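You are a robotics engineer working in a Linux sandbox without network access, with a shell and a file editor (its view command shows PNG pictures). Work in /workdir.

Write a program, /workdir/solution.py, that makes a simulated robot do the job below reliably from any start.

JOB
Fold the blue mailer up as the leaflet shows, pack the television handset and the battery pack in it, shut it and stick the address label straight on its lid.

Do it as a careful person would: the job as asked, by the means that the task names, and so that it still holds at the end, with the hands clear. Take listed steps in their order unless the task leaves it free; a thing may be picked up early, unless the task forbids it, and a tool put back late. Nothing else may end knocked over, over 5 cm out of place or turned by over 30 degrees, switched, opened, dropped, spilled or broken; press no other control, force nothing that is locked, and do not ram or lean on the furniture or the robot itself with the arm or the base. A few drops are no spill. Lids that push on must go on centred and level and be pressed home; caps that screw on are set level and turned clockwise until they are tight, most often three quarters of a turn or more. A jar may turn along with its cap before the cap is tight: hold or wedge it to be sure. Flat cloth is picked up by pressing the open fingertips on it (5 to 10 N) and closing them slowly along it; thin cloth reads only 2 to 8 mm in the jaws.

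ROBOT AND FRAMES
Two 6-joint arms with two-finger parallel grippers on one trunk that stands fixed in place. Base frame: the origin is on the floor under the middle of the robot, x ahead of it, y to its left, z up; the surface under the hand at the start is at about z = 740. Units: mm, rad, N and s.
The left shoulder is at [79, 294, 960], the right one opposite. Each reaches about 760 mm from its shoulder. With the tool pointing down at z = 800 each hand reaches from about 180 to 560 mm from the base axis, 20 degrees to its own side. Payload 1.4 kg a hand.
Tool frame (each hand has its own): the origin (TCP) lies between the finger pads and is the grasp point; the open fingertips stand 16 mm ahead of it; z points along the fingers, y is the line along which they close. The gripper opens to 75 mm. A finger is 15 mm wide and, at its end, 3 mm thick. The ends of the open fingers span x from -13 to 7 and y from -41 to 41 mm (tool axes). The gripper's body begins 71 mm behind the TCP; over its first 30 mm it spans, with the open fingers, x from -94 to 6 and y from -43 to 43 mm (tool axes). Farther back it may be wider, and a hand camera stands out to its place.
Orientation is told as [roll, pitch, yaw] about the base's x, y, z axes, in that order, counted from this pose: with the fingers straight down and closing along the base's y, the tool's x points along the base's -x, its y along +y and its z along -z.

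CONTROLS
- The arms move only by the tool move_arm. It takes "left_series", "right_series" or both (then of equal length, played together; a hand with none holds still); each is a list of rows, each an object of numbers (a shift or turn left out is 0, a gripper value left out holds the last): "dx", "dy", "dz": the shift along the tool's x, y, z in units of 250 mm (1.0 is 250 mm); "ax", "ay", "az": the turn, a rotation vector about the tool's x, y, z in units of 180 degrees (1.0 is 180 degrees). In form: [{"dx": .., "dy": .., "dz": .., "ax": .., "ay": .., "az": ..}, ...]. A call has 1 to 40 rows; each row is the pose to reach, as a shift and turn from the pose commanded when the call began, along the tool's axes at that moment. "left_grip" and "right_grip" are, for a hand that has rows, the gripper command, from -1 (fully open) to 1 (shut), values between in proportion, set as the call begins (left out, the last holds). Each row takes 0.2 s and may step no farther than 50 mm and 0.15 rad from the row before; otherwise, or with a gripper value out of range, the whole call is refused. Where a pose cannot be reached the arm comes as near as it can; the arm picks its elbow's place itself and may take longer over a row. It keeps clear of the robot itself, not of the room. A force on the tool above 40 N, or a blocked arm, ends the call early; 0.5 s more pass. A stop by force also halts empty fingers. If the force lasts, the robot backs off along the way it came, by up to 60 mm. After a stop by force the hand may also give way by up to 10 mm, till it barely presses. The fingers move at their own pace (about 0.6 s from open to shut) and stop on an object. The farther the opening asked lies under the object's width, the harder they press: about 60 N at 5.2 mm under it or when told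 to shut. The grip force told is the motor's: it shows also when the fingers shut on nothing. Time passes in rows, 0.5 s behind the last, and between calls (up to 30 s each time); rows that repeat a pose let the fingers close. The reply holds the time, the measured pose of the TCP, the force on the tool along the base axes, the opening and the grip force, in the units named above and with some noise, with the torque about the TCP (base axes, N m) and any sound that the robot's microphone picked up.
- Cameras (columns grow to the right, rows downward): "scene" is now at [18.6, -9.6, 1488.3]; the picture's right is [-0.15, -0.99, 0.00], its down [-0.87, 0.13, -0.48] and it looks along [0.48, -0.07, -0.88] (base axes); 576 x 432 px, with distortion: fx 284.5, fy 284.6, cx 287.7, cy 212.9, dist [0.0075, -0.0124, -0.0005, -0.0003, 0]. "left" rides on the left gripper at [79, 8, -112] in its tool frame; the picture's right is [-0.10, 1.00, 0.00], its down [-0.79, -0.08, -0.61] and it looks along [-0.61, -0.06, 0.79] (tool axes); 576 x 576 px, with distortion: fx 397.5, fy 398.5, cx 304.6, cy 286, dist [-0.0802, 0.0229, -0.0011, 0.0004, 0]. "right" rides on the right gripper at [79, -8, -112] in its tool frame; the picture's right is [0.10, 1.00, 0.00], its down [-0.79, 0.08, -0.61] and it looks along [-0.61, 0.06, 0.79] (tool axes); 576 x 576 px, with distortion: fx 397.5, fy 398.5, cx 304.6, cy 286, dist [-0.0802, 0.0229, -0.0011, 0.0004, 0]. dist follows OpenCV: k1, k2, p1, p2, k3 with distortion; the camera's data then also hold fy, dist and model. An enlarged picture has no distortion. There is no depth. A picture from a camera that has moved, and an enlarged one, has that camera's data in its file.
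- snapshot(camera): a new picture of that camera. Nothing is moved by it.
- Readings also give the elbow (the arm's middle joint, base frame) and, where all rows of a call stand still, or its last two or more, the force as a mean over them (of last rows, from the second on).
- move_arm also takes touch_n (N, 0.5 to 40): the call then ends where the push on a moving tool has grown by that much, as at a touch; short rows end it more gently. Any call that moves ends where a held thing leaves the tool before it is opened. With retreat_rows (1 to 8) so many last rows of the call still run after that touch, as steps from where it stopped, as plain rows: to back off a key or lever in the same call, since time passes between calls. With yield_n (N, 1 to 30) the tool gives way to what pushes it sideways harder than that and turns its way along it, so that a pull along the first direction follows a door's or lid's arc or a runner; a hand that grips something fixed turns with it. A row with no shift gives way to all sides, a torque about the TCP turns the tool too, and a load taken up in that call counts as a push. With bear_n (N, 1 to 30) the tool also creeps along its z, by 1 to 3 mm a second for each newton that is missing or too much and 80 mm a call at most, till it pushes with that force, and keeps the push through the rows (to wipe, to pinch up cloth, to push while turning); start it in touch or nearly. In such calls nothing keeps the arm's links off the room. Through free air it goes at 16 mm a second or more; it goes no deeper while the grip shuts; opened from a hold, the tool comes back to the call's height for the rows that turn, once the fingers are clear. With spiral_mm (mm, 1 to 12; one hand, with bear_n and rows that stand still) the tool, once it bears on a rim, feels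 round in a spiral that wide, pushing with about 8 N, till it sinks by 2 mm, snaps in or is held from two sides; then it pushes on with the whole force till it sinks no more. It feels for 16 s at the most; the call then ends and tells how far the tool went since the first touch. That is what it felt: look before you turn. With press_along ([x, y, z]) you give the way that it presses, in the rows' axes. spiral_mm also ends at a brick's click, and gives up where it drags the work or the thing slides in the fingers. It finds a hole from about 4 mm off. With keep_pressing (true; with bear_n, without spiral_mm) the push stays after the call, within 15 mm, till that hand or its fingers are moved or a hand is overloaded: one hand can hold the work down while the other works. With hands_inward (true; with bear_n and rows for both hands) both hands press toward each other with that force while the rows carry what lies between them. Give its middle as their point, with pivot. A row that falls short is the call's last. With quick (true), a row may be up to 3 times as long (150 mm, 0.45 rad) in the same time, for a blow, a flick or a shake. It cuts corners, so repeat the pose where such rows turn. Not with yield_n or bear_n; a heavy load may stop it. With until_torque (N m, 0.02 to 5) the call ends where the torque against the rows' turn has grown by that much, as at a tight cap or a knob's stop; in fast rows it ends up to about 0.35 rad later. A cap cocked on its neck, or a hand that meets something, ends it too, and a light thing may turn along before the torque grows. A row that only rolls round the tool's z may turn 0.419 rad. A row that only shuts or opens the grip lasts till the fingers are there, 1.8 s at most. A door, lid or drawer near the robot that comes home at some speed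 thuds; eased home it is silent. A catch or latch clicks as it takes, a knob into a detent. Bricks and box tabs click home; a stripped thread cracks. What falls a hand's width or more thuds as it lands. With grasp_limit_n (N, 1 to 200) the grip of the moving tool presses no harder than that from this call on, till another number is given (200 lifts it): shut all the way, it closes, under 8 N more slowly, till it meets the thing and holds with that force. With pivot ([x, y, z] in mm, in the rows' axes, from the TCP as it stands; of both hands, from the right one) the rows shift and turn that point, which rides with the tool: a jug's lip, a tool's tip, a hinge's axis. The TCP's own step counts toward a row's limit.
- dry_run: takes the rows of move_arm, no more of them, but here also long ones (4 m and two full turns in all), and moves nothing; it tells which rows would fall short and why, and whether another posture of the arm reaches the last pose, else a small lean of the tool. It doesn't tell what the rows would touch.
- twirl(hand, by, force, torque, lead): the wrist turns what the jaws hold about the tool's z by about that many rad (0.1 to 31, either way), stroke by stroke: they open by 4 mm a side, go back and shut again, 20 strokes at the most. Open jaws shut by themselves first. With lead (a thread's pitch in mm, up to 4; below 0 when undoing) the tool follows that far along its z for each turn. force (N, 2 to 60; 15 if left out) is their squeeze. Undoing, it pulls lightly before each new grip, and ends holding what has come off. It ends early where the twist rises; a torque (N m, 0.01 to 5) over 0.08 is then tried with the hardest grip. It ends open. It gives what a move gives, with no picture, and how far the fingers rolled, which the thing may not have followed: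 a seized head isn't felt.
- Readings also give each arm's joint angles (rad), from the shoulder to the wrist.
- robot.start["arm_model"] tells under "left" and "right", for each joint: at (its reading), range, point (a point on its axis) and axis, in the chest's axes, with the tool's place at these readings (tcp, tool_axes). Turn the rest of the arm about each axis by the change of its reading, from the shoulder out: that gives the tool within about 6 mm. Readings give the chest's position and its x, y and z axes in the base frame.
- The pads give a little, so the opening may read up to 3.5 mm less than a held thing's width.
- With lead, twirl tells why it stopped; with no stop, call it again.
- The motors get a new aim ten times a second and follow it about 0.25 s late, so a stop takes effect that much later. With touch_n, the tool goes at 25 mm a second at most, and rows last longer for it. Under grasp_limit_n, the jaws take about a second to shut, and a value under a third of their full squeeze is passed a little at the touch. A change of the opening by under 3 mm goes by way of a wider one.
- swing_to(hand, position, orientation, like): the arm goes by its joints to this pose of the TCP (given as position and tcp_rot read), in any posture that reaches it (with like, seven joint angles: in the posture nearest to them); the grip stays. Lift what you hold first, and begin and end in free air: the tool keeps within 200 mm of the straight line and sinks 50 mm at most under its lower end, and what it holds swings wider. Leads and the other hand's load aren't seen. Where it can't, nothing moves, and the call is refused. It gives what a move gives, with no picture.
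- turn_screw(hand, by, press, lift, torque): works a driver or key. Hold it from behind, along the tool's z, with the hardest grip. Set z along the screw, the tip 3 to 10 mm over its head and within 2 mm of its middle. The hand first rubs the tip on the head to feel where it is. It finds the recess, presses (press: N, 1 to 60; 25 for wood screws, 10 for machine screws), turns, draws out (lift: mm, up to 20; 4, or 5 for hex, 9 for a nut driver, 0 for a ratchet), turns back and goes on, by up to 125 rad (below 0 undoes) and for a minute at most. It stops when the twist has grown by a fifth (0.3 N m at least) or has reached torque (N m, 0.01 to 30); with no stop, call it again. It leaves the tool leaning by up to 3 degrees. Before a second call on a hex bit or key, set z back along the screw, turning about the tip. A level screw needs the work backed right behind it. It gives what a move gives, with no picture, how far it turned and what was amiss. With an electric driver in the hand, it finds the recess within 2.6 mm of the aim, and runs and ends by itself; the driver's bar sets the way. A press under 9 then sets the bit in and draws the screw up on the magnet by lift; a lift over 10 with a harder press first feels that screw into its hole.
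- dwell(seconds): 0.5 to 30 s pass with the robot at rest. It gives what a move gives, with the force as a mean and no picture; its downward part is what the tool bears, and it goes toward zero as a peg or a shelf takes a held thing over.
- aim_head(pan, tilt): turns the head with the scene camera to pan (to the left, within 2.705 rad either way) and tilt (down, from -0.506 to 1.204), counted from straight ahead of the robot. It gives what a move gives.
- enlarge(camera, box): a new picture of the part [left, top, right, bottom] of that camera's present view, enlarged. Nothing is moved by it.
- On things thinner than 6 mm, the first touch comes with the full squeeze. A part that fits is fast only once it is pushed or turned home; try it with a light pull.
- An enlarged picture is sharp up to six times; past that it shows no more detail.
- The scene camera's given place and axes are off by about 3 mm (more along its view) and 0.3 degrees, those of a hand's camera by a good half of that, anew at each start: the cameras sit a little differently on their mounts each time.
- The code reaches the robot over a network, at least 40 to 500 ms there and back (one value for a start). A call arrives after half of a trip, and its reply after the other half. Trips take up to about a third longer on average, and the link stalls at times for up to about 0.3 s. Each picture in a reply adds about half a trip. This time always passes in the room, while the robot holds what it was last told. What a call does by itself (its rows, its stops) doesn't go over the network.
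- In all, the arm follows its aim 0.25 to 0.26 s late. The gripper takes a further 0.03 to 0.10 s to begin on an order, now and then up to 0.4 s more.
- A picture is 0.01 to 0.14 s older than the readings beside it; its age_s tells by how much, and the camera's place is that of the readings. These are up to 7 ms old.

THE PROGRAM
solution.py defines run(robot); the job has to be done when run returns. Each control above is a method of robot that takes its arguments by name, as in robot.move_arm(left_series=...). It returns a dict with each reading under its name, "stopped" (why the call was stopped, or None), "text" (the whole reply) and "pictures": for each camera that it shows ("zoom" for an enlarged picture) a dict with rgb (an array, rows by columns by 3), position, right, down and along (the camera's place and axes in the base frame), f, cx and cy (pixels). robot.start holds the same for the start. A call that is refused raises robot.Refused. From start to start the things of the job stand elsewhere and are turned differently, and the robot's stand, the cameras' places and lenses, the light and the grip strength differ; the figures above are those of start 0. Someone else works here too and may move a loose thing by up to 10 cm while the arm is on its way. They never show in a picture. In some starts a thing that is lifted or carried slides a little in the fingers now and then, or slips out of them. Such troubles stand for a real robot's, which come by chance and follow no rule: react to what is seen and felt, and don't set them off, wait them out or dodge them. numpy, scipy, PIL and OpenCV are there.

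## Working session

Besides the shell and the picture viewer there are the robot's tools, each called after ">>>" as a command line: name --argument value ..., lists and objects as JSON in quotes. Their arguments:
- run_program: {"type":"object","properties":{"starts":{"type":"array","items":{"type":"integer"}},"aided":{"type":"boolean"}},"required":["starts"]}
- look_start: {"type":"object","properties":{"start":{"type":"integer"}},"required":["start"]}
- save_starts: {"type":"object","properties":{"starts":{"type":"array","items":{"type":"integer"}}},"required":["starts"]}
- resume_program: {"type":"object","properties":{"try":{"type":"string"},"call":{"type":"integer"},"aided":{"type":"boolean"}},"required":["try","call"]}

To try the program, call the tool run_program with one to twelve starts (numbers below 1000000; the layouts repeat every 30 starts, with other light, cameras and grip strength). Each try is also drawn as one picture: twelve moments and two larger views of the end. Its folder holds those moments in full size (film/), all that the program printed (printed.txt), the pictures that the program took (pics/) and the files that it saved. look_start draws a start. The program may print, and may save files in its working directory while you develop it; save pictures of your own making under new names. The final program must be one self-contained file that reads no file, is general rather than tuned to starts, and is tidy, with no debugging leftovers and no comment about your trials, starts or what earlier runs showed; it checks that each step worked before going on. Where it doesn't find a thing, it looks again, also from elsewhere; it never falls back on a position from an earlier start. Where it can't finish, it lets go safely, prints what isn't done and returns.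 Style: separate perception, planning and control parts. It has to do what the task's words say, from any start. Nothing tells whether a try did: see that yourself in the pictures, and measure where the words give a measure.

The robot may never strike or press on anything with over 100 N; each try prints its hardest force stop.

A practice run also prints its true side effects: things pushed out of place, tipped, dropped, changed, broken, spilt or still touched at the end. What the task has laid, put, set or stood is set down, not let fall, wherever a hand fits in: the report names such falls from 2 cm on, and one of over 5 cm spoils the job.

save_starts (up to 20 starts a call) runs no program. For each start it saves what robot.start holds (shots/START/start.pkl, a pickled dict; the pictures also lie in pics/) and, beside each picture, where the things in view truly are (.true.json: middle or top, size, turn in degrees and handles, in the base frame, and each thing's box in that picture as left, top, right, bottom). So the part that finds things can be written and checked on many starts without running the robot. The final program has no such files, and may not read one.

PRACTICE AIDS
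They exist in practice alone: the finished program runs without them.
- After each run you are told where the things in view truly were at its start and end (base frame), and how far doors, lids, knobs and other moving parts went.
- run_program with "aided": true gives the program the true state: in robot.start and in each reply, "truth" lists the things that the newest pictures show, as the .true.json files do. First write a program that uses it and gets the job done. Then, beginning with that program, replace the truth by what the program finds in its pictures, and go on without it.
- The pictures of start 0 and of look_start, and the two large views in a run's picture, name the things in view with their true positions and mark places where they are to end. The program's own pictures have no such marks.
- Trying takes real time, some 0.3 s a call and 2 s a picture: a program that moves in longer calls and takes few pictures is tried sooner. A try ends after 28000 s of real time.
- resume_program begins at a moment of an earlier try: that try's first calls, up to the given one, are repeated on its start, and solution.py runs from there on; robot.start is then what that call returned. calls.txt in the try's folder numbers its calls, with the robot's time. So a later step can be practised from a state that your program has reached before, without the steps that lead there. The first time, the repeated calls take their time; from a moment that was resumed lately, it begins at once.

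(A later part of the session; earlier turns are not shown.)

```bash
cd /workdir; wc -l src/*.py dev/*.py; cat src/a_geometry.py src/c_planning.py
```

```text
   203 src/a_geometry.py
   263 src/b_perception.py
   137 src/b_things.py
   299 src/c_planning.py
   243 src/d_control.py
   112 src/e_job.py
   187 src/f_walls.py
    12 dev/a1.py
    39 dev/a2.py
    29 dev/a3.py
    20 dev/a4.py
    13 dev/a5.py
    15 dev/aided.py
    25 dev/blank.py
     8 dev/build.py
    56 dev/clear.py
    92 dev/ctl.py
   111 dev/dev.py
    19 dev/e1.py
    44 dev/e10.py
    32 dev/e11.py
    23 dev/e12.py
    17 dev/e2.py
    20 dev/e3.py
    26 dev/e4.py
    27 dev/e5.py
    25 dev/e6.py
    24 dev/e7.py
    22 dev/e8.py
    23 dev/e9.py
    23 dev/fit_hull.py
    50 dev/fit_hull2.py
    51 dev/h.py
    25 dev/kin.py
    88 dev/lib.py
    23 dev/oracle.py
    11 dev/r1.py
    12 dev/r2.py
    15 dev/r3.py
    25 dev/r4.py
    11 dev/r5.py
    21 dev/r6.py
    13 dev/r7.py
    15 dev/sheet.py
   169 dev/sim.py
     8 dev/sub.py
    19 dev/util.py
     6 dev/zs.py
  2751 total
"""Fold the blue mailer, pack the handset and the battery pack, shut it and label it.

Lengths are in mm, forces in N and angles in degrees unless a name says otherwise.
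The mailer's frame has u along its long side (to the right when the lid points away
from the robot), v toward the lid and w up from the table.
"""
import re
from collections import namedtuple
from copy import copy
from dataclasses import dataclass, field, replace

import cv2
import numpy as np
from scipy import ndimage, sparse
from scipy.optimize import least_squares
from scipy.sparse.csgraph import dijkstra
from scipy.spatial.transform import Rotation


class Setback(Exception):
    """A step did not work; it may be tried again."""


class Slip(Setback):
    """What the fingers held has left them."""


# ======================================================================================
# Geometry: frames, the mailer's panels and the arms
# ======================================================================================

TABLE = 740.0
CARD = 2.2
LEFT, RIGHT = -1, 1
SIDES = (RIGHT, LEFT)
HAND_NAME = {LEFT: "left", RIGHT: "right"}
U, V, UP = np.eye(3)
TOOL_DOWN = np.diag([-1.0, 1.0, -1.0])


def vec(*values):
    return np.array(values, float)


def unit(v):
    return v / np.linalg.norm(v, axis=-1, keepdims=True)


def rotation(rotvec):
    """Rotation matrix of a rotation vector in rad."""
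    angle = np.sqrt(np.dot(rotvec, rotvec))
    if angle < 1e-12:
        return np.eye(3)
    x, y, z = np.asarray(rotvec) / angle
    cross = np.array([[0, -z, y], [z, 0, -x], [-y, x, 0]])
    return np.eye(3) + np.sin(angle) * cross + (1 - np.cos(angle)) * cross @ cross


def rotvec(matrix):
    return Rotation.from_matrix(matrix).as_rotvec()


def turn(axis, degrees):
    return rotation(np.radians(degrees) * axis)


def cos(degrees):
    return np.cos(np.radians(degrees))


def sin(degrees):
    return np.sin(np.radians(degrees))


def wrap(degrees, period=360.0):
    return (degrees + period / 2) % period - period / 2


@dataclass
class Place:
    """Where a thing lies on the table."""
    x: float
    y: float
    yaw: float

    @property
    def axes(self):
        return turn(UP, self.yaw)

    @property
    def origin(self):
        return vec(self.x, self.y, TABLE)

    def world(self, points):
        return np.asarray(points, float) @ self.axes.T + self.origin

    def local(self, points):
        return (points - self.origin) @ self.axes

    def distance(self, other):
        return np.hypot(self.x - other.x, self.y - other.y)


Panel = namedtuple("Panel", "parent hinge axis outline")


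def _panels():
    """The blank's panels, parents first, with their outlines as it lies flat."""
    panels = {}

    def add(name, parent, hinge, axis, outline):
        flat = np.array([(u, v, CARD / 2) for u, v in outline], float)
        if np.cross(flat, np.roll(flat, -1, 0))[:, 2].sum() < 0:
            flat = flat[::-1]
        panels[name] = Panel(parent, vec(*hinge, CARD / 2), axis, flat)

    def across(half):
        return half + [(-u, v) for u, v in half[::-1]]

    def along(side, half):
        return [(side * u, v) for u, v in half + [(u, -v) for u, v in half[::-1]]]

    add("base", None, (0, 0), U, across([(98.3, -54), (98.3, 54)]))
    add("front", "base", (0, -54), -U, across([(95, -54), (95, -114.5), (10.3, -114.5)]))
    add("back", "base", (0, 54), U, across([(95, 54), (95, 115.2)]))
    add("lid", "back", (0, 115.2), U, across([(87, 115.2), (87, 220)]))
    corner = [(62 + 20 * cos(a), 253.3 + 20 * sin(a)) for a in (0, 30, 60, 90)]
    add("flap", "lid", (0, 220), U, across([(82, 220)] + corner))
    ear = [(95, 56.8), (141.5, 56.8), (144.2, 59.5), (144.2, 97), (119.5, 110.5), (95, 112.3)]
    wing = [(87, 117.3), (97, 119.5), (107, 124.5), (117, 133), (126, 143.5), (133, 153.5),
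            (138.5, 163), (138.5, 194), (87, 211.5)]
    for s in SIDES:
        add(("front ear", s), "front", (95 * s, 0), -s * V, [(s * u, -v) for u, v in ear])
        add(("back ear", s), "back", (95 * s, 0), -s * V, [(s * u, v) for u, v in ear])
        add(("wing", s), "lid", (87 * s, 0), -s * V, [(s * u, v) for u, v in wing])
        add(("outer", s), "base", (98.3 * s, 0), -s * V, along(s, [(98.3, 55), (159.3, 55)]))
        add(("top", s), ("outer", s), (159.3 * s, 0), -s * V, along(s, [(159.3, 52), (166, 51.6)]))
        add(("inner", s), ("top", s), (166 * s, 0), -s * V, along(s, [(166, 51.6), (224.5, 48.3)]))
    return panels


PANELS = _panels()


def panel_frames(angles):
    """For each panel the rotation and shift that take its flat points to the folded ones."""
    frames = {"base": (np.eye(3), np.zeros(3))}
    for name, panel in PANELS.items():
        if panel.parent is not None:
            axes, shift = frames[panel.parent]
            fold = turn(panel.axis, angles.get(name, 0.0))
            frames[name] = axes @ fold, shift + axes @ (panel.hinge - fold @ panel.hinge)
    return frames


def folded(angles, name, point):
    """Where a point (u, v, w) of the flat blank, on the given panel, is after folding."""
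    axes, shift = panel_frames(angles)[name]
    return axes @ np.asarray(point, float) + shift


class Arm:
    """Kinematics of one arm's six moving joints (rad), from the robot's own model."""
    MOVING = [0, 1, 3, 4, 5, 6]

    def __init__(self, model, chest):
        self.home = np.array(model["at"])[self.MOVING]
        self.low, self.high = np.array(model["range"])[self.MOVING].T
        self.points = np.array(model["point"])[self.MOVING] + chest
        self.axes = unit(np.array(model["axis"])[self.MOVING])
        self.tcp = np.array(model["tcp"]) + chest
        self.tool = Rotation.from_matrix(np.array(model["tool_axes"]).T).as_matrix()

    def chain(self, q):
        """The TCP, the tool's axes, and a point on each joint's axis with that axis."""
        total, shift, points, axes = np.eye(3), np.zeros(3), [], []
        for point, axis, angle in zip(self.points, self.axes, q - self.home):
            points.append(total @ point + shift)
            axes.append(total @ axis)
            step = rotation(axis * angle)
            shift = shift + total @ (point - step @ point)
            total = total @ step
        return total @ self.tcp + shift, total @ self.tool, np.array(points), np.array(axes)

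    def pose(self, q):
        return self.chain(q)[:2]

    def jacobian(self, q, at):
        tcp, tool, points, axes = self.chain(q)
        return np.vstack([np.cross(axes, tcp + tool @ at - points).T, axes.T])

    def solve(self, tcp, tool, q):
        """The joint angles near q that reach a pose, and what is left of the error."""
        weights = vec(1, 1, 1, 200, 200, 200)
        for _ in range(40):
            now, now_tool, points, axes = self.chain(q)
            error = np.r_[tcp - now, rotvec(tool @ now_tool.T)] * weights
            if np.abs(error).max() < 0.03:
                break
            jacobian = np.vstack([np.cross(axes, now - points).T, axes.T]) * weights[:, None]
            step = np.linalg.solve(jacobian.T @ jacobian + 25 * np.eye(6), jacobian.T @ error)
            q = np.clip(q + step * min(1, 0.5 / np.abs(step).max()), self.low, self.high)
        return q, np.abs(error).max()


# ======================================================================================
# Planning: where the fingers go to fold, pack and label
# ======================================================================================

TIP = vec(1, 0, 16)         # the end of the shut fingers in the tool's frame
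OPEN = 75.0
CREASE_GIVES = 15.0         # the angle from which a fresh crease keeps some of its fold
CREASE_MOMENT = 1.1         # N mm for each mm of a crease, once it gives
FRONT_EDGE = vec(-26, -114.5)
FLAT_PLACE = Place(300, 70, -90)    # where the flat blank is clear of the trunk and the leaflet
WORK_PLACE = Place(415, 70, -90)    # where the mailer is folded once its lid is off the table
WALL_STOP = 139.0           # how far a wall folds before its ears meet the card


@dataclass
class Way:
    """A pose of the tool, told by where its point `at` is, and the push it exerts there."""
    point: np.ndarray
    axes: np.ndarray
    force: np.ndarray = field(default_factory=lambda: np.zeros(3))
    at: np.ndarray = field(default_factory=TIP.copy)
    rows: int = 1

    @property
    def tcp(self):
        return self.point - self.axes @ self.at

    def moved(self, shift=0.0, force=(0, 0, 0), rows=1):
        return Way(self.point + shift, self.axes, vec(*force), self.at, rows)

    def toward(self, other, share):
        point = self.tcp + self.axes @ other.at
        return Way(point + (other.point - point) * share,
                   self.axes @ rotation(rotvec(self.axes.T @ other.axes) * share),
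                   self.force + (other.force - self.force) * share, other.at)


def tool(camera, lean=0.0, toward=None):
    """Tool axes with the camera on the given side and the fingers leaning `toward`."""
    camera = unit(camera)
    axes = np.column_stack([camera, np.cross(-UP, camera), -UP])
    return turn(unit(np.cross(-UP, camera if toward is None else toward)), lean) @ axes


def leading(axes, direction):
    """The point of the shut fingers' end that is foremost in a direction."""
    x, y, _ = direction @ axes
    return TIP + vec(7 * np.tanh(6 * x), 3 * np.tanh(6 * y), 0)


def crease_length(name):
    panel = PANELS[name]
    on_hinge = np.abs((panel.outline - panel.hinge) @ np.cross(panel.axis, UP)) < 0.5
    return np.ptp(panel.outline[on_hinge] @ panel.axis)


def lever_of(name, point):
    """How far a point (u, v) of a panel is from the panel's crease."""
    panel = PANELS[name]
    return abs((vec(*point, 0) - panel.hinge) @ np.cross(panel.axis, UP))


def rest_after(angle):
    """The angle to which a crease springs back after a brief fold."""
    return 0.55 * (angle - CREASE_GIVES)


def crease_moment(name, angle, rest):
    """What a crease pushes back with (N mm): a spring up to its farthest fold, then it gives."""
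    farthest = CREASE_GIVES + max(rest / 0.55, rest)
    share = np.clip((angle - rest) / (farthest - rest), 0, 1)
    return crease_length(name) * share * CREASE_MOMENT


@dataclass
class Mailer:
    place: Place
    angles: dict

    def way(self, point, axes, force=(0, 0, 0), at=TIP, rows=1):
        """A way given in the mailer's frame."""
        frame = self.place.axes
        return Way(self.place.world(point), frame @ axes, frame @ vec(*force), vec(*at), rows)

    def bent(self, changes):
        return Mailer(self.place, {**self.angles, **changes})

    def slope(self, name, edge):
        """How far a panel's free edge has risen from the table, as an angle."""
        rise = folded(self.angles, name, (*edge, 0))[2] / lever_of(name, edge)
        return np.degrees(np.arcsin(np.clip(rise, 0, 1)))

    def push(self, name, point, angle, axes, load=1.0, clear=0.0, at=None):
        """The fingers on the outside of a panel (`clear` mm off it), folding it to an angle."""
        frame, shift = panel_frames({**self.angles, name: angle})[name]
        flat = vec(*point, -clear)
        force = load * crease_moment(name, angle, self.angles[name]) / lever_of(name, point)
        normal = frame @ UP
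        return self.way(frame @ flat + shift, axes, normal * force,
                        leading(axes, normal) if at is None else at)

    def push_edge(self, name, edge, angle, axes, thrust, overlap=0.0, gap=0.0, load=1.0):
        """A finger's back on a panel's free edge, thrusting it toward its crease as it rises.

        The finger reaches `overlap` mm past the edge; once the panel leans away from the finger,
        it is the tip that pushes, on the panel's face.
        """
        frame = panel_frames({**self.angles, name: angle})[name][0]
        flat_inward = np.cross(PANELS[name].axis, UP)
        inward, normal = frame @ flat_inward, frame @ UP
        ahead = np.sign(flat_inward @ axes[:, 1])
        tip = leading(axes, flat_inward) + vec(0, ahead * gap / 2, 0)
        shaft = unit(vec(0, ahead * 0.19, -1))
        if normal @ axes @ shaft < 0:
            return self.push(name, edge + flat_inward[:2] * overlap, angle, axes, load, at=tip)
        way = self.push(name, edge, angle, axes, load, at=tip + shaft * overlap)
        thrust *= min(normal @ axes @ shaft * 2, 1)
        return way.moved(force=way.force + self.place.axes @ inward * thrust)


def heading(degrees):
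    return vec(cos(degrees), sin(degrees), 0)


def between(first, last, step=14.0):
    """Even steps after the first value, up to the last."""
    return np.linspace(first, last, int(np.ceil(abs(last - first) / step)) + 1)[1:]


def prying(mailer, name, edge, slope, axes):
    """A finger that raises a panel by its edge; an inner wall bends at three creases."""
    mailer, thrust = mailer.bent({name: 0.0}), np.interp(slope, (25, 60), (9.5, 3.5))
    if name[0] == "inner":
        outer = np.interp(slope, (25, 60), (0, 9))
        slope = (slope - outer) / 2
        mailer = mailer.bent({("outer", name[1]): outer, ("top", name[1]): slope})
    return mailer.push_edge(name, edge, slope, axes, thrust)


def holding(mailer, side, u=35.0):
    """A hand that holds the base down, leaning in from its own side."""
    return mailer.way((u * side, 0, CARD), tool(side * U, 33, -side * U))


def resisting(holder, way):
    """A holding hand that takes up its share of the other hand's push."""
    return holder.moved(force=holder.force - 0.55 * way.force * (1, 1, 0))


def on_wing(mailer, wall, lid=0.0, load=1.0):
    """The right fingers shut on the right wing, holding the back wall and the lid at two angles."""
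    wing = np.interp(wall, (0, 70), (48, 20))
    frame, shift = panel_frames({"back": wall, "lid": lid, ("wing", RIGHT): wing})["wing", RIGHT]
    axes = frame @ turn(UP, 8) @ tool(-V, 90, -U)
    tip = frame @ vec(109, 176, CARD / 2) + shift
    moment = crease_moment("back", wall, mailer.angles["back"]) + 1
    force = (moment + 0.7 * crease_moment("lid", -lid, -mailer.angles["lid"])) / 61
    line = folded({"back": wall}, "back", (tip[0], 54 + moment / force, CARD / 2))
    return mailer.way(line, axes, force * load * turn(U, wall) @ UP, TIP + (line - tip) @ axes)


def tipping(mailer, angle):
    """The right fingers on the lid, tipping the blank back about its back crease."""
    point = folded(mailer.angles, "lid", (35, 165, CARD))
    return mailer.way(V * 54 + turn(U, -angle) @ (point - V * 54), tool(U, 30, V))


def at_front_wall(angle):
    """The axes of the left hand at the front wall: it leans outward, and over as the wall folds."""
    share = np.interp(angle, (55, 110), (0, 1))
    return turn(U, 29 + 10 * share) @ turn(V, -22) @ tool(heading(184 - 18 * share))


def behind_front_wall(mailer, angle, load=1.0):
    """The left fingers behind the front wall as it folds."""
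    thrust, overlap = load * np.interp(angle, (45, 70), (5, 0)), np.interp(angle, (40, 80), (15, 20))
    return mailer.push_edge("front", FRONT_EDGE, angle, at_front_wall(angle), thrust, overlap, load=load)


def behind_ear(mailer, side, angle, load=1.0, clear=0.0):
    """The fingers under the lid's wing, pushing a back ear forward; its wall gives a little."""
    ear = ("back ear", side)
    wall = np.interp(angle - mailer.angles[ear], (0, 20), (mailer.angles["back"], 93))
    return mailer.bent({"back": wall}).push(ear, (side * 133, 76), angle, tool(-V, 58, -side * U), load, clear)


def on_ear(mailer, wall, side, angle):
    """The fingers shut on an ear from above, holding it at an angle and its wall near upright."""
    back, lean, upright = (1, 32, 88) if wall == "back" else (-1, 0, 85)
    stand = np.interp(angle, (20, 100), (mailer.angles[wall], upright))
    frame, shift = panel_frames({wall: stand, (wall + " ear", side): angle})[wall + " ear", side]
    camera, ahead = side * back * U, -back * V
    axes = turn(UP, -side * back * lean) @ np.column_stack([camera, np.cross(ahead, camera), ahead])
    return mailer.way(frame @ vec(side * (127 - 2 * back), back * 83, CARD / 2) + shift, frame @ axes)


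def at_side_wall(side, forward=4.0, inward=4.0):
    return turn(V, inward * side) @ tool(-V, forward, V)


def rolling(mailer, side, outer):
    """The shut fingers on the inner wall's edge as a side wall comes up."""
    state = mailer.bent({("outer", side): outer, ("top", side): 26, ("inner", side): 0})
    return state.push_edge(("inner", side), vec(side * 224.5, 0), 26,
                           at_side_wall(side, 4 + outer / 5, outer / 5 - 4), 2)


# The opening, and for each way the inner fingertip's u and w, the hand's lean and the push's u and w.
ROLL_OVER = ((62, ((108, 99, 10, -2, -1), (82, 86, 22, -1, -1), (72, 72, 25, 0, -2), (44, 72, 25, -2, -2))),
             (52, ((48, 56, 10, -1, -3),)), (46, ((54, 40, 3, 0, -2),)), (34, ((66, 27, 0, 0, -2),)),
             (20, ((80, 21, 0, 0, 0),)), (5, ((93, 21, 0, 0, 0),)))


def rolling_over(mailer, side):
    """Openings and ways with which the fingers, astride a side wall, tuck its inner wall in."""
    return [(gap, [mailer.way((side * u, 0, w), at_side_wall(side, 13, lean), (side * out, 0, up),
                              TIP + vec(0, side * gap / 2, 0), 3) for u, w, lean, out, up in ways])
            for gap, ways in ROLL_OVER]


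def route(start, goal, hindrance, low, cell):
    """Places through which the flat blank slides to a goal over the least hindrance."""
    radius, yaws = int(310 / cell), goal.yaw + np.arange(0, 360, 10.0)
    padded = np.pad(hindrance.astype(np.float32), radius)
    x, y = (low[i] + cell * np.arange(hindrance.shape[i]) for i in range(2))
    rows, columns = (x > 245) & (x < 485), (y > -205) & (y < 155)
    toll = 1 + np.array([cv2.matchTemplate(padded, cv2.dilate(
        blank_mask(yaw, cell, radius), np.ones((3, 3))).astype(np.float32), cv2.TM_CCORR
    )[rows][:, columns] for yaw in yaws]).clip(0)
    nodes = np.stack(np.meshgrid(yaws, x[rows], y[columns], indexing="ij"), -1).reshape(-1, 3)
    index = np.arange(toll.size).reshape(toll.shape)
    graph = sparse.csr_matrix((toll.size, toll.size))
    for step in list(np.ndindex(3, 3, 3))[:13]:
        step = np.array(step) - 1
        a, b = (grid[:, 1:-1, 1:-1].ravel() for grid in (index, np.roll(index, step, (0, 1, 2))))
        cost = np.linalg.norm(step * (2.5, 1, 1)) * (toll.ravel()[a] + toll.ravel()[b])
        graph += sparse.csr_matrix((cost, (a, b)), graph.shape)
    inner = index[:, 1:-1, 1:-1].ravel()
    first, last = (inner[(np.abs(wrap(nodes[inner, 0] - p.yaw))
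                          + np.abs(nodes[inner, 1:] - (p.x, p.y)).sum(1)).argmin()]
                   for p in (start, goal))
    toward, path = dijkstra(graph, False, last, True)[1], [first]
    while path[-1] != last:
        path.append(toward[path[-1]])
    places = [start] + [Place(*nodes[i, [1, 2, 0]]) for i in path[2:-1:2]] + [goal]
    turns = np.unwrap([place.yaw for place in places], period=360)
    return [replace(place, yaw=yaw) for place, yaw in zip(places, turns)]


def dragging(side, spot):
    """The axes of a hand that presses on a spot: it leans away from the other and from afar."""
    far = np.interp(spot[0], (270, 450), (-0.3, 1))
    return tool(-side * V, 16 + 8 * max(far, 0), unit(side * V + far * U))


def drag_points(path):
    """Two points of the blank that stay side by side and within reach along a path."""
    middle = Place(max(p.x for p in path), path[0].y, (path[0].yaw + path[-1].yaw) / 2)
    nearer = np.clip(middle.x - 420, 0, 35)
    inside = cv2.erode(blank_mask(0, 1.0, 300), np.ones((27, 27)))
    points = {}
    for side in SIDES:
        trials = [middle.axes.T @ vec(-nearer, -y * side, CARD) for y in range(135, 60, -5)]
        points[side] = next((p for p in trials if inside[int(p[0]) + 300, int(p[1]) + 300]),
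                            trials[-1])
    return points


def viewing(point, target):
    """A way at a point from which the hand's camera has the target in view."""
    away = (point - target) * (1, 1, 0) - vec(90, 0, 0)
    pitch = np.degrees(np.arctan2(np.linalg.norm(away), point[2] - target[2] + 128))
    return Way(point, tool(away, np.clip(pitch - 38, 0, 25), -unit(away)))


def first_stations(place):
    """Pairs of poses from which both hands see the blank, wherever it lies."""
    return [{side: viewing(vec(x, -y * side, TABLE + height), place.world(V * 60))
             for side in SIDES} for x, y, height in ((390, 230, 130), (300, 130, 120), (250, 240, 190))]


def working_stations():
    """Pairs of poses like those of the folding, from which the hands see the blank."""
    mailer = Mailer(replace(WORK_PLACE, x=WORK_PLACE.x - 50), {})

    def poses(side):
        out = side * U
        return [mailer.way((150 * side, 0, 110), tool(out - 0.2 * V, 10, -out)),
                mailer.way((130 * side, -20, 120), tool(-0.8 * out - 0.6 * V, 35)),
                mailer.way((100 * side, -60, 110), tool(-V, 40, -out)),
                mailer.way((110 * side, -90, 120), tool(0.5 * out - V, 20, V - 0.5 * out))]
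    return [dict(zip(SIDES, pair)) for pair in zip(*map(poses, SIDES))]


def watching(mailer, side):
    """A pose beside the mailer from which the hand's camera sees all of it."""
    return mailer.way((230 * side, -40, 130), tool(-V, 50, -side * U))
```

```bash
cd /workdir; cat src/d_control.py src/e_job.py
```

```text
# ======================================================================================
# Control: the two hands
# ======================================================================================

STIFFNESS = vec(80, 80, 80, 10, 10, 10) * 1000      # of the joints, N mm / rad
FRICTION = vec(350, 1050, 950, 70, 70, 70)          # of the joints, N mm
MOST_BEND = vec(142, 0.43)                          # mm, rad: beyond it an arm counts as blocked
MOST_ROWS = 40

TRUNK = vec(153, 851)                               # front and top of the trunk's plate
HULL = np.array([(87, 0, -122, 32), (0, 0, 0, 26), (0, 0, -40, 45), (-44, 0, -110, 50),
                 (-44, 0, -166, 50)] + [(x, y, -80, 29) for x in (-81, -5) for y in (-50, 50)])

Row = namedtuple("Row", "tcp axes goal drift way")


def apart(a, b):
    """Distance and angle (rad) between two poses."""
    return np.linalg.norm(a.tcp - b.tcp), np.linalg.norm(rotvec(a.axes.T @ b.axes))


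def blend(a, b, share):
    """A row part of the way from one row to the next."""
    twist = rotvec(a.axes.T @ b.axes)
    return b._replace(tcp=a.tcp + (b.tcp - a.tcp) * share, axes=a.axes @ rotation(twist * share))


def trunk_gap(tcp, axes):
    """The room between the trunk and balls that enclose the hand."""
    out = (tcp + HULL[:, :3] @ axes.T)[:, ::2] - TRUNK
    return (np.linalg.norm(out.clip(0), axis=1) + out.max(1).clip(None, 0) - HULL[:, 3]).min()


class Hand:
    """One arm: what it reads, how far off that reading is, and what it was last told."""

    def __init__(self, side, start):
        self.side, self.name = side, HAND_NAME[side]
        self.arm = Arm(start["arm_model"][self.name], vec(*start["chest position"]))
        self.offset = np.zeros(6)
        self.sag = np.zeros(6)
        self.astray = False
        self.read(start)
        self.resync()

    def read(self, reply):
        self.read_tcp = vec(*reply[self.name + "_position"])
        self.read_axes = (Rotation.from_euler("xyz", reply[self.name + "_tcp_rot"]).as_matrix()
                          @ TOOL_DOWN)
        joints = vec(*reply[self.name + "_joint angles"])[Arm.MOVING]
        self.joints = self.arm.solve(self.read_tcp, self.read_axes, joints)[0]
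        self.force = vec(*reply[self.name + "_wrist_force"])
        self.gap = reply[self.name + "_finger_gap"]

    def pose(self):
        return self.arm.pose(self.joints + self.offset)

    def point(self, at=TIP):
        tcp, axes = self.pose()
        return tcp + axes @ at

    @property
    def way(self):
        return self.told.way

    def push(self):
        """The force that the fingers exert, judged by how far the joints are deflected."""
        command = self.arm.solve(self.told.tcp, self.told.axes, self.joints)[0]
        torque = STIFFNESS * (command - self.joints - self.sag) - FRICTION * self.told.drift
        levers = self.arm.jacobian(self.joints + self.offset, self.way.at)[:3].T
        return np.linalg.lstsq(levers / FRICTION[:, None], torque / FRICTION, rcond=None)[0]

    def resync(self):
        """After a stop the arm's aim is where it stands."""
        way = Way(self.point(), self.pose()[1])
        self.told = Row(self.read_tcp, self.read_axes, self.joints, np.zeros(6), way)

    def fall_short(self, rows, short):
        """A call ended between two rows: the arm's aim is known only roughly."""
        share = np.clip(1 - short / max(apart(*rows)[0], 0.1), 0, 1)
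        self.told, self.astray = blend(*rows, share), True

    def recalibrate(self, offset):
        self.offset = offset
        tcp, axes = self.arm.pose(self.told.goal + offset)
        self.told = self.told._replace(way=Way(tcp + axes @ TIP, axes))

    def learn_sag(self):
        self.sag = np.clip(self.sag + 0.6 * (self.told.goal - self.joints), -0.03, 0.03)

    def plan(self, ways):
        """Commands that make the soft joints follow the ways and push as they say."""
        goal, drift, rows = self.told.goal, self.told.drift, []
        low, high = self.arm.low + 0.02, self.arm.high - 0.02
        for way in ways:
            true, error = self.arm.solve(way.tcp, way.axes, goal + self.offset)
            if error > 6:
                raise Setback(f"the {self.name} hand does not reach {way.point.round()}")
            drift = np.clip(drift + (true - self.offset - goal) / 0.004, -1, 1)
            goal = true - self.offset
            jacobian = self.arm.jacobian(true, way.at)
            bend = jacobian[:3].T @ way.force / STIFFNESS
            strain = np.linalg.norm((jacobian @ bend).reshape(2, 3), axis=1) / MOST_BEND
            command = goal + self.sag + bend / max(*strain, 1) + FRICTION * drift / STIFFNESS
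            rows.append(Row(*self.arm.pose(np.clip(command, low, high)), goal, drift, way))
        return rows

    def series(self, rows):
        tcp, axes = self.told.tcp, self.told.axes
        steps = [np.r_[axes.T @ (row.tcp - tcp) / 250, rotvec(axes.T @ row.axes) / np.pi]
                 for row in rows]
        return [dict(zip(("dx", "dy", "dz", "ax", "ay", "az"), step.tolist())) for step in steps]


class Body:
    """Moves both hands along ways given in the base frame."""

    def __init__(self, robot):
        self.robot = robot
        self.hands = {side: Hand(side, robot.start) for side in SIDES}
        self.sounds = ""

    def call(self, name, **arguments):
        reply = getattr(self.robot, name)(**arguments)
        if "left_position" in reply:
            for hand in self.hands.values():
                hand.read(reply)
            self.sounds += reply["text"]
        trace(self, name, reply)  # DEV
        return reply

    def wait(self, seconds):
        self.call("dwell", seconds=seconds)

    def go(self, ways, gaps=None, step=30.0, free=False, **options):
        """Play the ways of one or both hands together; `free` says that they end in free air."""
        gaps = gaps or {}
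        ways = {**{side: [self.hands[side].way] for side in gaps}, **ways}
        rows = self._rows(self._interpolated(ways, step))
        check_rows(self, rows)  # DEV
        grips = {HAND_NAME[side] + "_grip": 1 - 2 * gap / OPEN for side, gap in gaps.items()}
        most = MOST_ROWS
        most = DEV.pop("chunk", most)  # DEV
        for first in range(0, len(next(iter(rows.values()))), most):
            part = {side: rows[side][first:first + most] for side in rows}
            series = {HAND_NAME[s] + "_series": self.hands[s].series(part[s]) for s in part}
            before = {side: self.hands[side].told for side in part}
            for side in part:
                self.hands[side].told = part[side][-1]
            reply = self.call("move_arm", **series, **grips, **options)
            if reply["stopped"]:
                for hand in self.hands.values():
                    hand.resync()
                raise (Slip if "left the tool" in reply["stopped"] else Setback)(reply["stopped"])
            short = re.search(r"out of reach.*?\(row (\d+):.*?short by ([\d.]+) mm", reply["text"])
            if short:
                index = int(short[1]) - 1
                for side in part:
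                    self.hands[side].fall_short(([before[side]] + part[side])[index:index + 2],
                                                float(short[2]))
                if first + index < len(rows[side]) - 3:
                    raise Setback("a hand could not follow its way")
        if free:
            for side in rows:
                self.settle(self.hands[side])

    def insist(self, ways, gaps=None, **options):
        """Go on to the ends of the ways even if card that lay between the fingers gives way."""
        for _ in range(4):
            try:
                return self.go(ways, gaps, **options)
            except Slip:
                ways = {side: track[-1:] for side, track in ways.items()}

    def settle(self, hand):
        """In free air: restore the arm's aim if a row fell short, else learn how it sags."""
        if hand.astray:
            angles = Rotation.from_matrix(hand.told.axes @ TOOL_DOWN).as_euler("xyz")
            try:
                self.call("swing_to", hand=hand.name, position=hand.told.tcp.tolist(),
                          orientation=angles.tolist(), like=np.insert(hand.joints, 2, 0).tolist())
            except self.robot.Refused as refusal:
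                raise Setback(f"the {hand.name} hand does not reach its place") from refusal
            hand.astray = False
        else:
            hand.learn_sag()

    def _interpolated(self, ways, step):
        legs = max(map(len, ways.values()))
        tracks = {side: [self.hands[side].way] + track + track[-1:] * (legs - len(track))
                  for side, track in ways.items()}
        fine = {side: [] for side in ways}
        for leg in range(legs):
            pairs = {side: track[leg:leg + 2] for side, track in tracks.items()}
            count = 1
            for a, b in pairs.values():
                shift, angle = apart(a, b)
                count = max(count, b.rows if b is not a else 1, shift / step, angle / 0.12,
                            np.linalg.norm(a.force - b.force) / 5)
            count = int(np.ceil(count))
            for side, (a, b) in pairs.items():
                fine[side] += [a.toward(b, (i + 1) / count) for i in range(count)]
        return fine

    def _rows(self, ways):
        plans = {side: self.hands[side].plan(track) for side, track in ways.items()}
        rows = {side: [self.hands[side].told] for side in plans}
        for targets in zip(*plans.values()):
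            strides = [apart(rows[side][-1], row) for side, row in zip(plans, targets)]
            count = int(np.ceil(max(max(shift / 48, angle / 0.145, 1) for shift, angle in strides)))
            for side, row in zip(plans, targets):
                last = rows[side][-1]
                rows[side] += [blend(last, row, (i + 1) / count) for i in range(count)]
        return {side: track[1:] + track[-1:] for side, track in rows.items()}


class Eyes:
    """Takes pictures, with the cameras' poses corrected."""

    def __init__(self, body):
        self.body = body
        pictures = body.robot.start["pictures"]
        self.calibration = Calibration(body.hands, pictures)
        self.overview = Picture(pictures["scene"])

    def scene(self, points=None):
        """The head's view, enlarged to the given points."""
        if points is None:
            data = self.body.call("snapshot", camera="scene")["pictures"]["scene"]
            self.overview = Picture(data)
        else:
            pixels, size = self.overview.project(points), self.overview.size
            low = np.clip(pixels.min(0) - 10, 0, size - 40)
            high = np.clip(pixels.max(0) + 10, low + 40, size)
            box = np.r_[low, high].round().astype(int).tolist()
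            data = self.body.call("enlarge", camera="scene", box=box)["pictures"]["zoom"]
        return self.calibration.picture(Calibration.SCENE, data)

    def hand(self, side):
        name = HAND_NAME[side]
        return self.calibration.picture(side, self.body.call("snapshot", camera=name)["pictures"][name])


# ======================================================================================
# The job
# ======================================================================================

class Job:
    def __init__(self, robot):
        self.body = Body(robot)
        self.hands = self.body.hands
        self.go = self.body.go
        self.eyes = Eyes(self.body)
        self.mailer = None

    # ---- moves that all steps share ----

    @staticmethod
    def parking(side):
        return Way(vec(250, -330 * side, 985), TOOL_DOWN)

    def park(self, sides=SIDES, gaps=None):
        self.go({side: [self.parking(side)] for side in sides}, gaps, step=45, free=True)

    def withdraw(self):
        """Take both hands to where their cameras see the whole mailer."""
        self.go({side: [watching(self.mailer, side)] for side in SIDES}, step=45, free=True)

    def overhead(self, side, way, height=110.0):
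        """A way above another one, drawn in toward the shoulder to stay within reach."""
        rise = max(TABLE + height - way.point[2], 0)
        inward = unit((self.parking(side).point - way.point) * (1, 1, 0))
        return way.moved(UP * rise + inward * max(rise - 60, 0) * 0.6)

    def reach(self, ways, gaps=None):
        """Bring hands from above to ways that lie in free air."""
        tracks = {side: [self.overhead(side, way), self.overhead(side, way, 75), way]
                  for side, way in ways.items()}
        self.go(tracks, gaps, step=45, free=True)

    def bear(self, ways, force=None):
        """Set the fingers down softly from just above their ways and press."""
        self.go({side: [way.moved(UP * 3, rows=2), way.moved(force=-UP * 2, rows=4),
                        way.moved(force=-UP * 4, rows=2), way.moved(force=-UP * force) if force else way]
                 for side, way in ways.items()})

    def lift_off(self, sides, height=50.0):
        """Take the load off the fingers where they stand, and raise them."""
        tracks = {}
        for side in sides:
            way = self.hands[side].way
            way = replace(way, point=self.hands[side].point(way.at))
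            tracks[side] = [way.moved(force=UP * way.force[2] / 2), way.moved(UP * 4, rows=2),
                            way.moved(UP * height)]
        self.go(tracks)

    def crease(self, side):
        """Hold a fold, easing the push as the crease gives."""
        way = self.hands[side].way
        self.go({side: [way.moved(force=0.84 * way.force, rows=30)]})
        self.body.wait(6)

    def pry(self, side, name, edge, axes, holder, top):
        """Raise a flat panel by friction on its edge, and keep the finger behind it."""
        inward = self.mailer.place.axes @ np.cross(PANELS[name].axis, UP)
        ways = [replace(prying(self.mailer, name, edge, slope, axes), rows=2)
                for slope in (0, 0, *between(0, top, 6))]
        outside = ways[0].moved(-9 * inward - UP)
        holder = holder.moved(force=-20 * UP)
        self.reach({side: outside.moved(UP * 14), -side: holder.moved(UP * 14)},
                   dict.fromkeys(SIDES, 0))
        self.bear({-side: holder})
        for _ in range(4):
            self.bear({side: outside}, 4)
            self.go({side: [ways[0].moved(force=ways[0].force - 4 * UP, rows=9)],
                     -side: [resisting(holder, ways[0])]})
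            DEV["chunk"] = DEV.get("pry chunk", 40)  # DEV
            self.go({side: ways, -side: [resisting(holder, way) for way in ways]})
            if self.hands[side].push() @ inward > 1.0:
                return
            self.go({side: [ways[-1].moved(-20 * inward), outside.moved(20 * UP)], -side: [holder]})
        raise Setback("an edge of the card keeps slipping off the finger")

    # ---- finding the blank and calibrating the hands ----

    def find_blank(self):
        """The flat blank's place and the picture that shows it."""
        coarse = match_blank(self.eyes.scene())
        if coarse is None:
            raise Setback("the flat blank is not in view")
        picture = self.eyes.scene(coarse.world(RIM_POINTS))
        place = fit_blank(picture, coarse)
        if place is None:
            raise Setback("the blank's outline does not fit")
        self.mailer = Mailer(place, dict.fromkeys(PANELS, 0.0))
        DEV["place"] = place  # DEV
        return picture

    def calibrate(self, stations):
        pictures, place = [], self.mailer.place
        for ways in stations:
            self.go({side: [way] for side, way in ways.items()}, step=45, free=True)
            pictures += [(side, self.eyes.hand(side)) for side in ways]
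        self.park()
        pictures.append((Calibration.SCENE, self.eyes.scene(place.world(RIM_POINTS))))
        after = fit_blank(pictures[-1][1], place)
        if after is None or after.distance(place) > 3 or abs(after.yaw - place.yaw) > 1:
            raise Setback("the blank was moved during the calibration")
        calibration = self.eyes.calibration
        counts = calibration.learn(after, pictures)
        self.mailer.place = Place(*calibration.places[-1])
        if min(counts[side] for side in SIDES) < 2:
            raise Setback("a hand's camera did not see enough of the blank")
```

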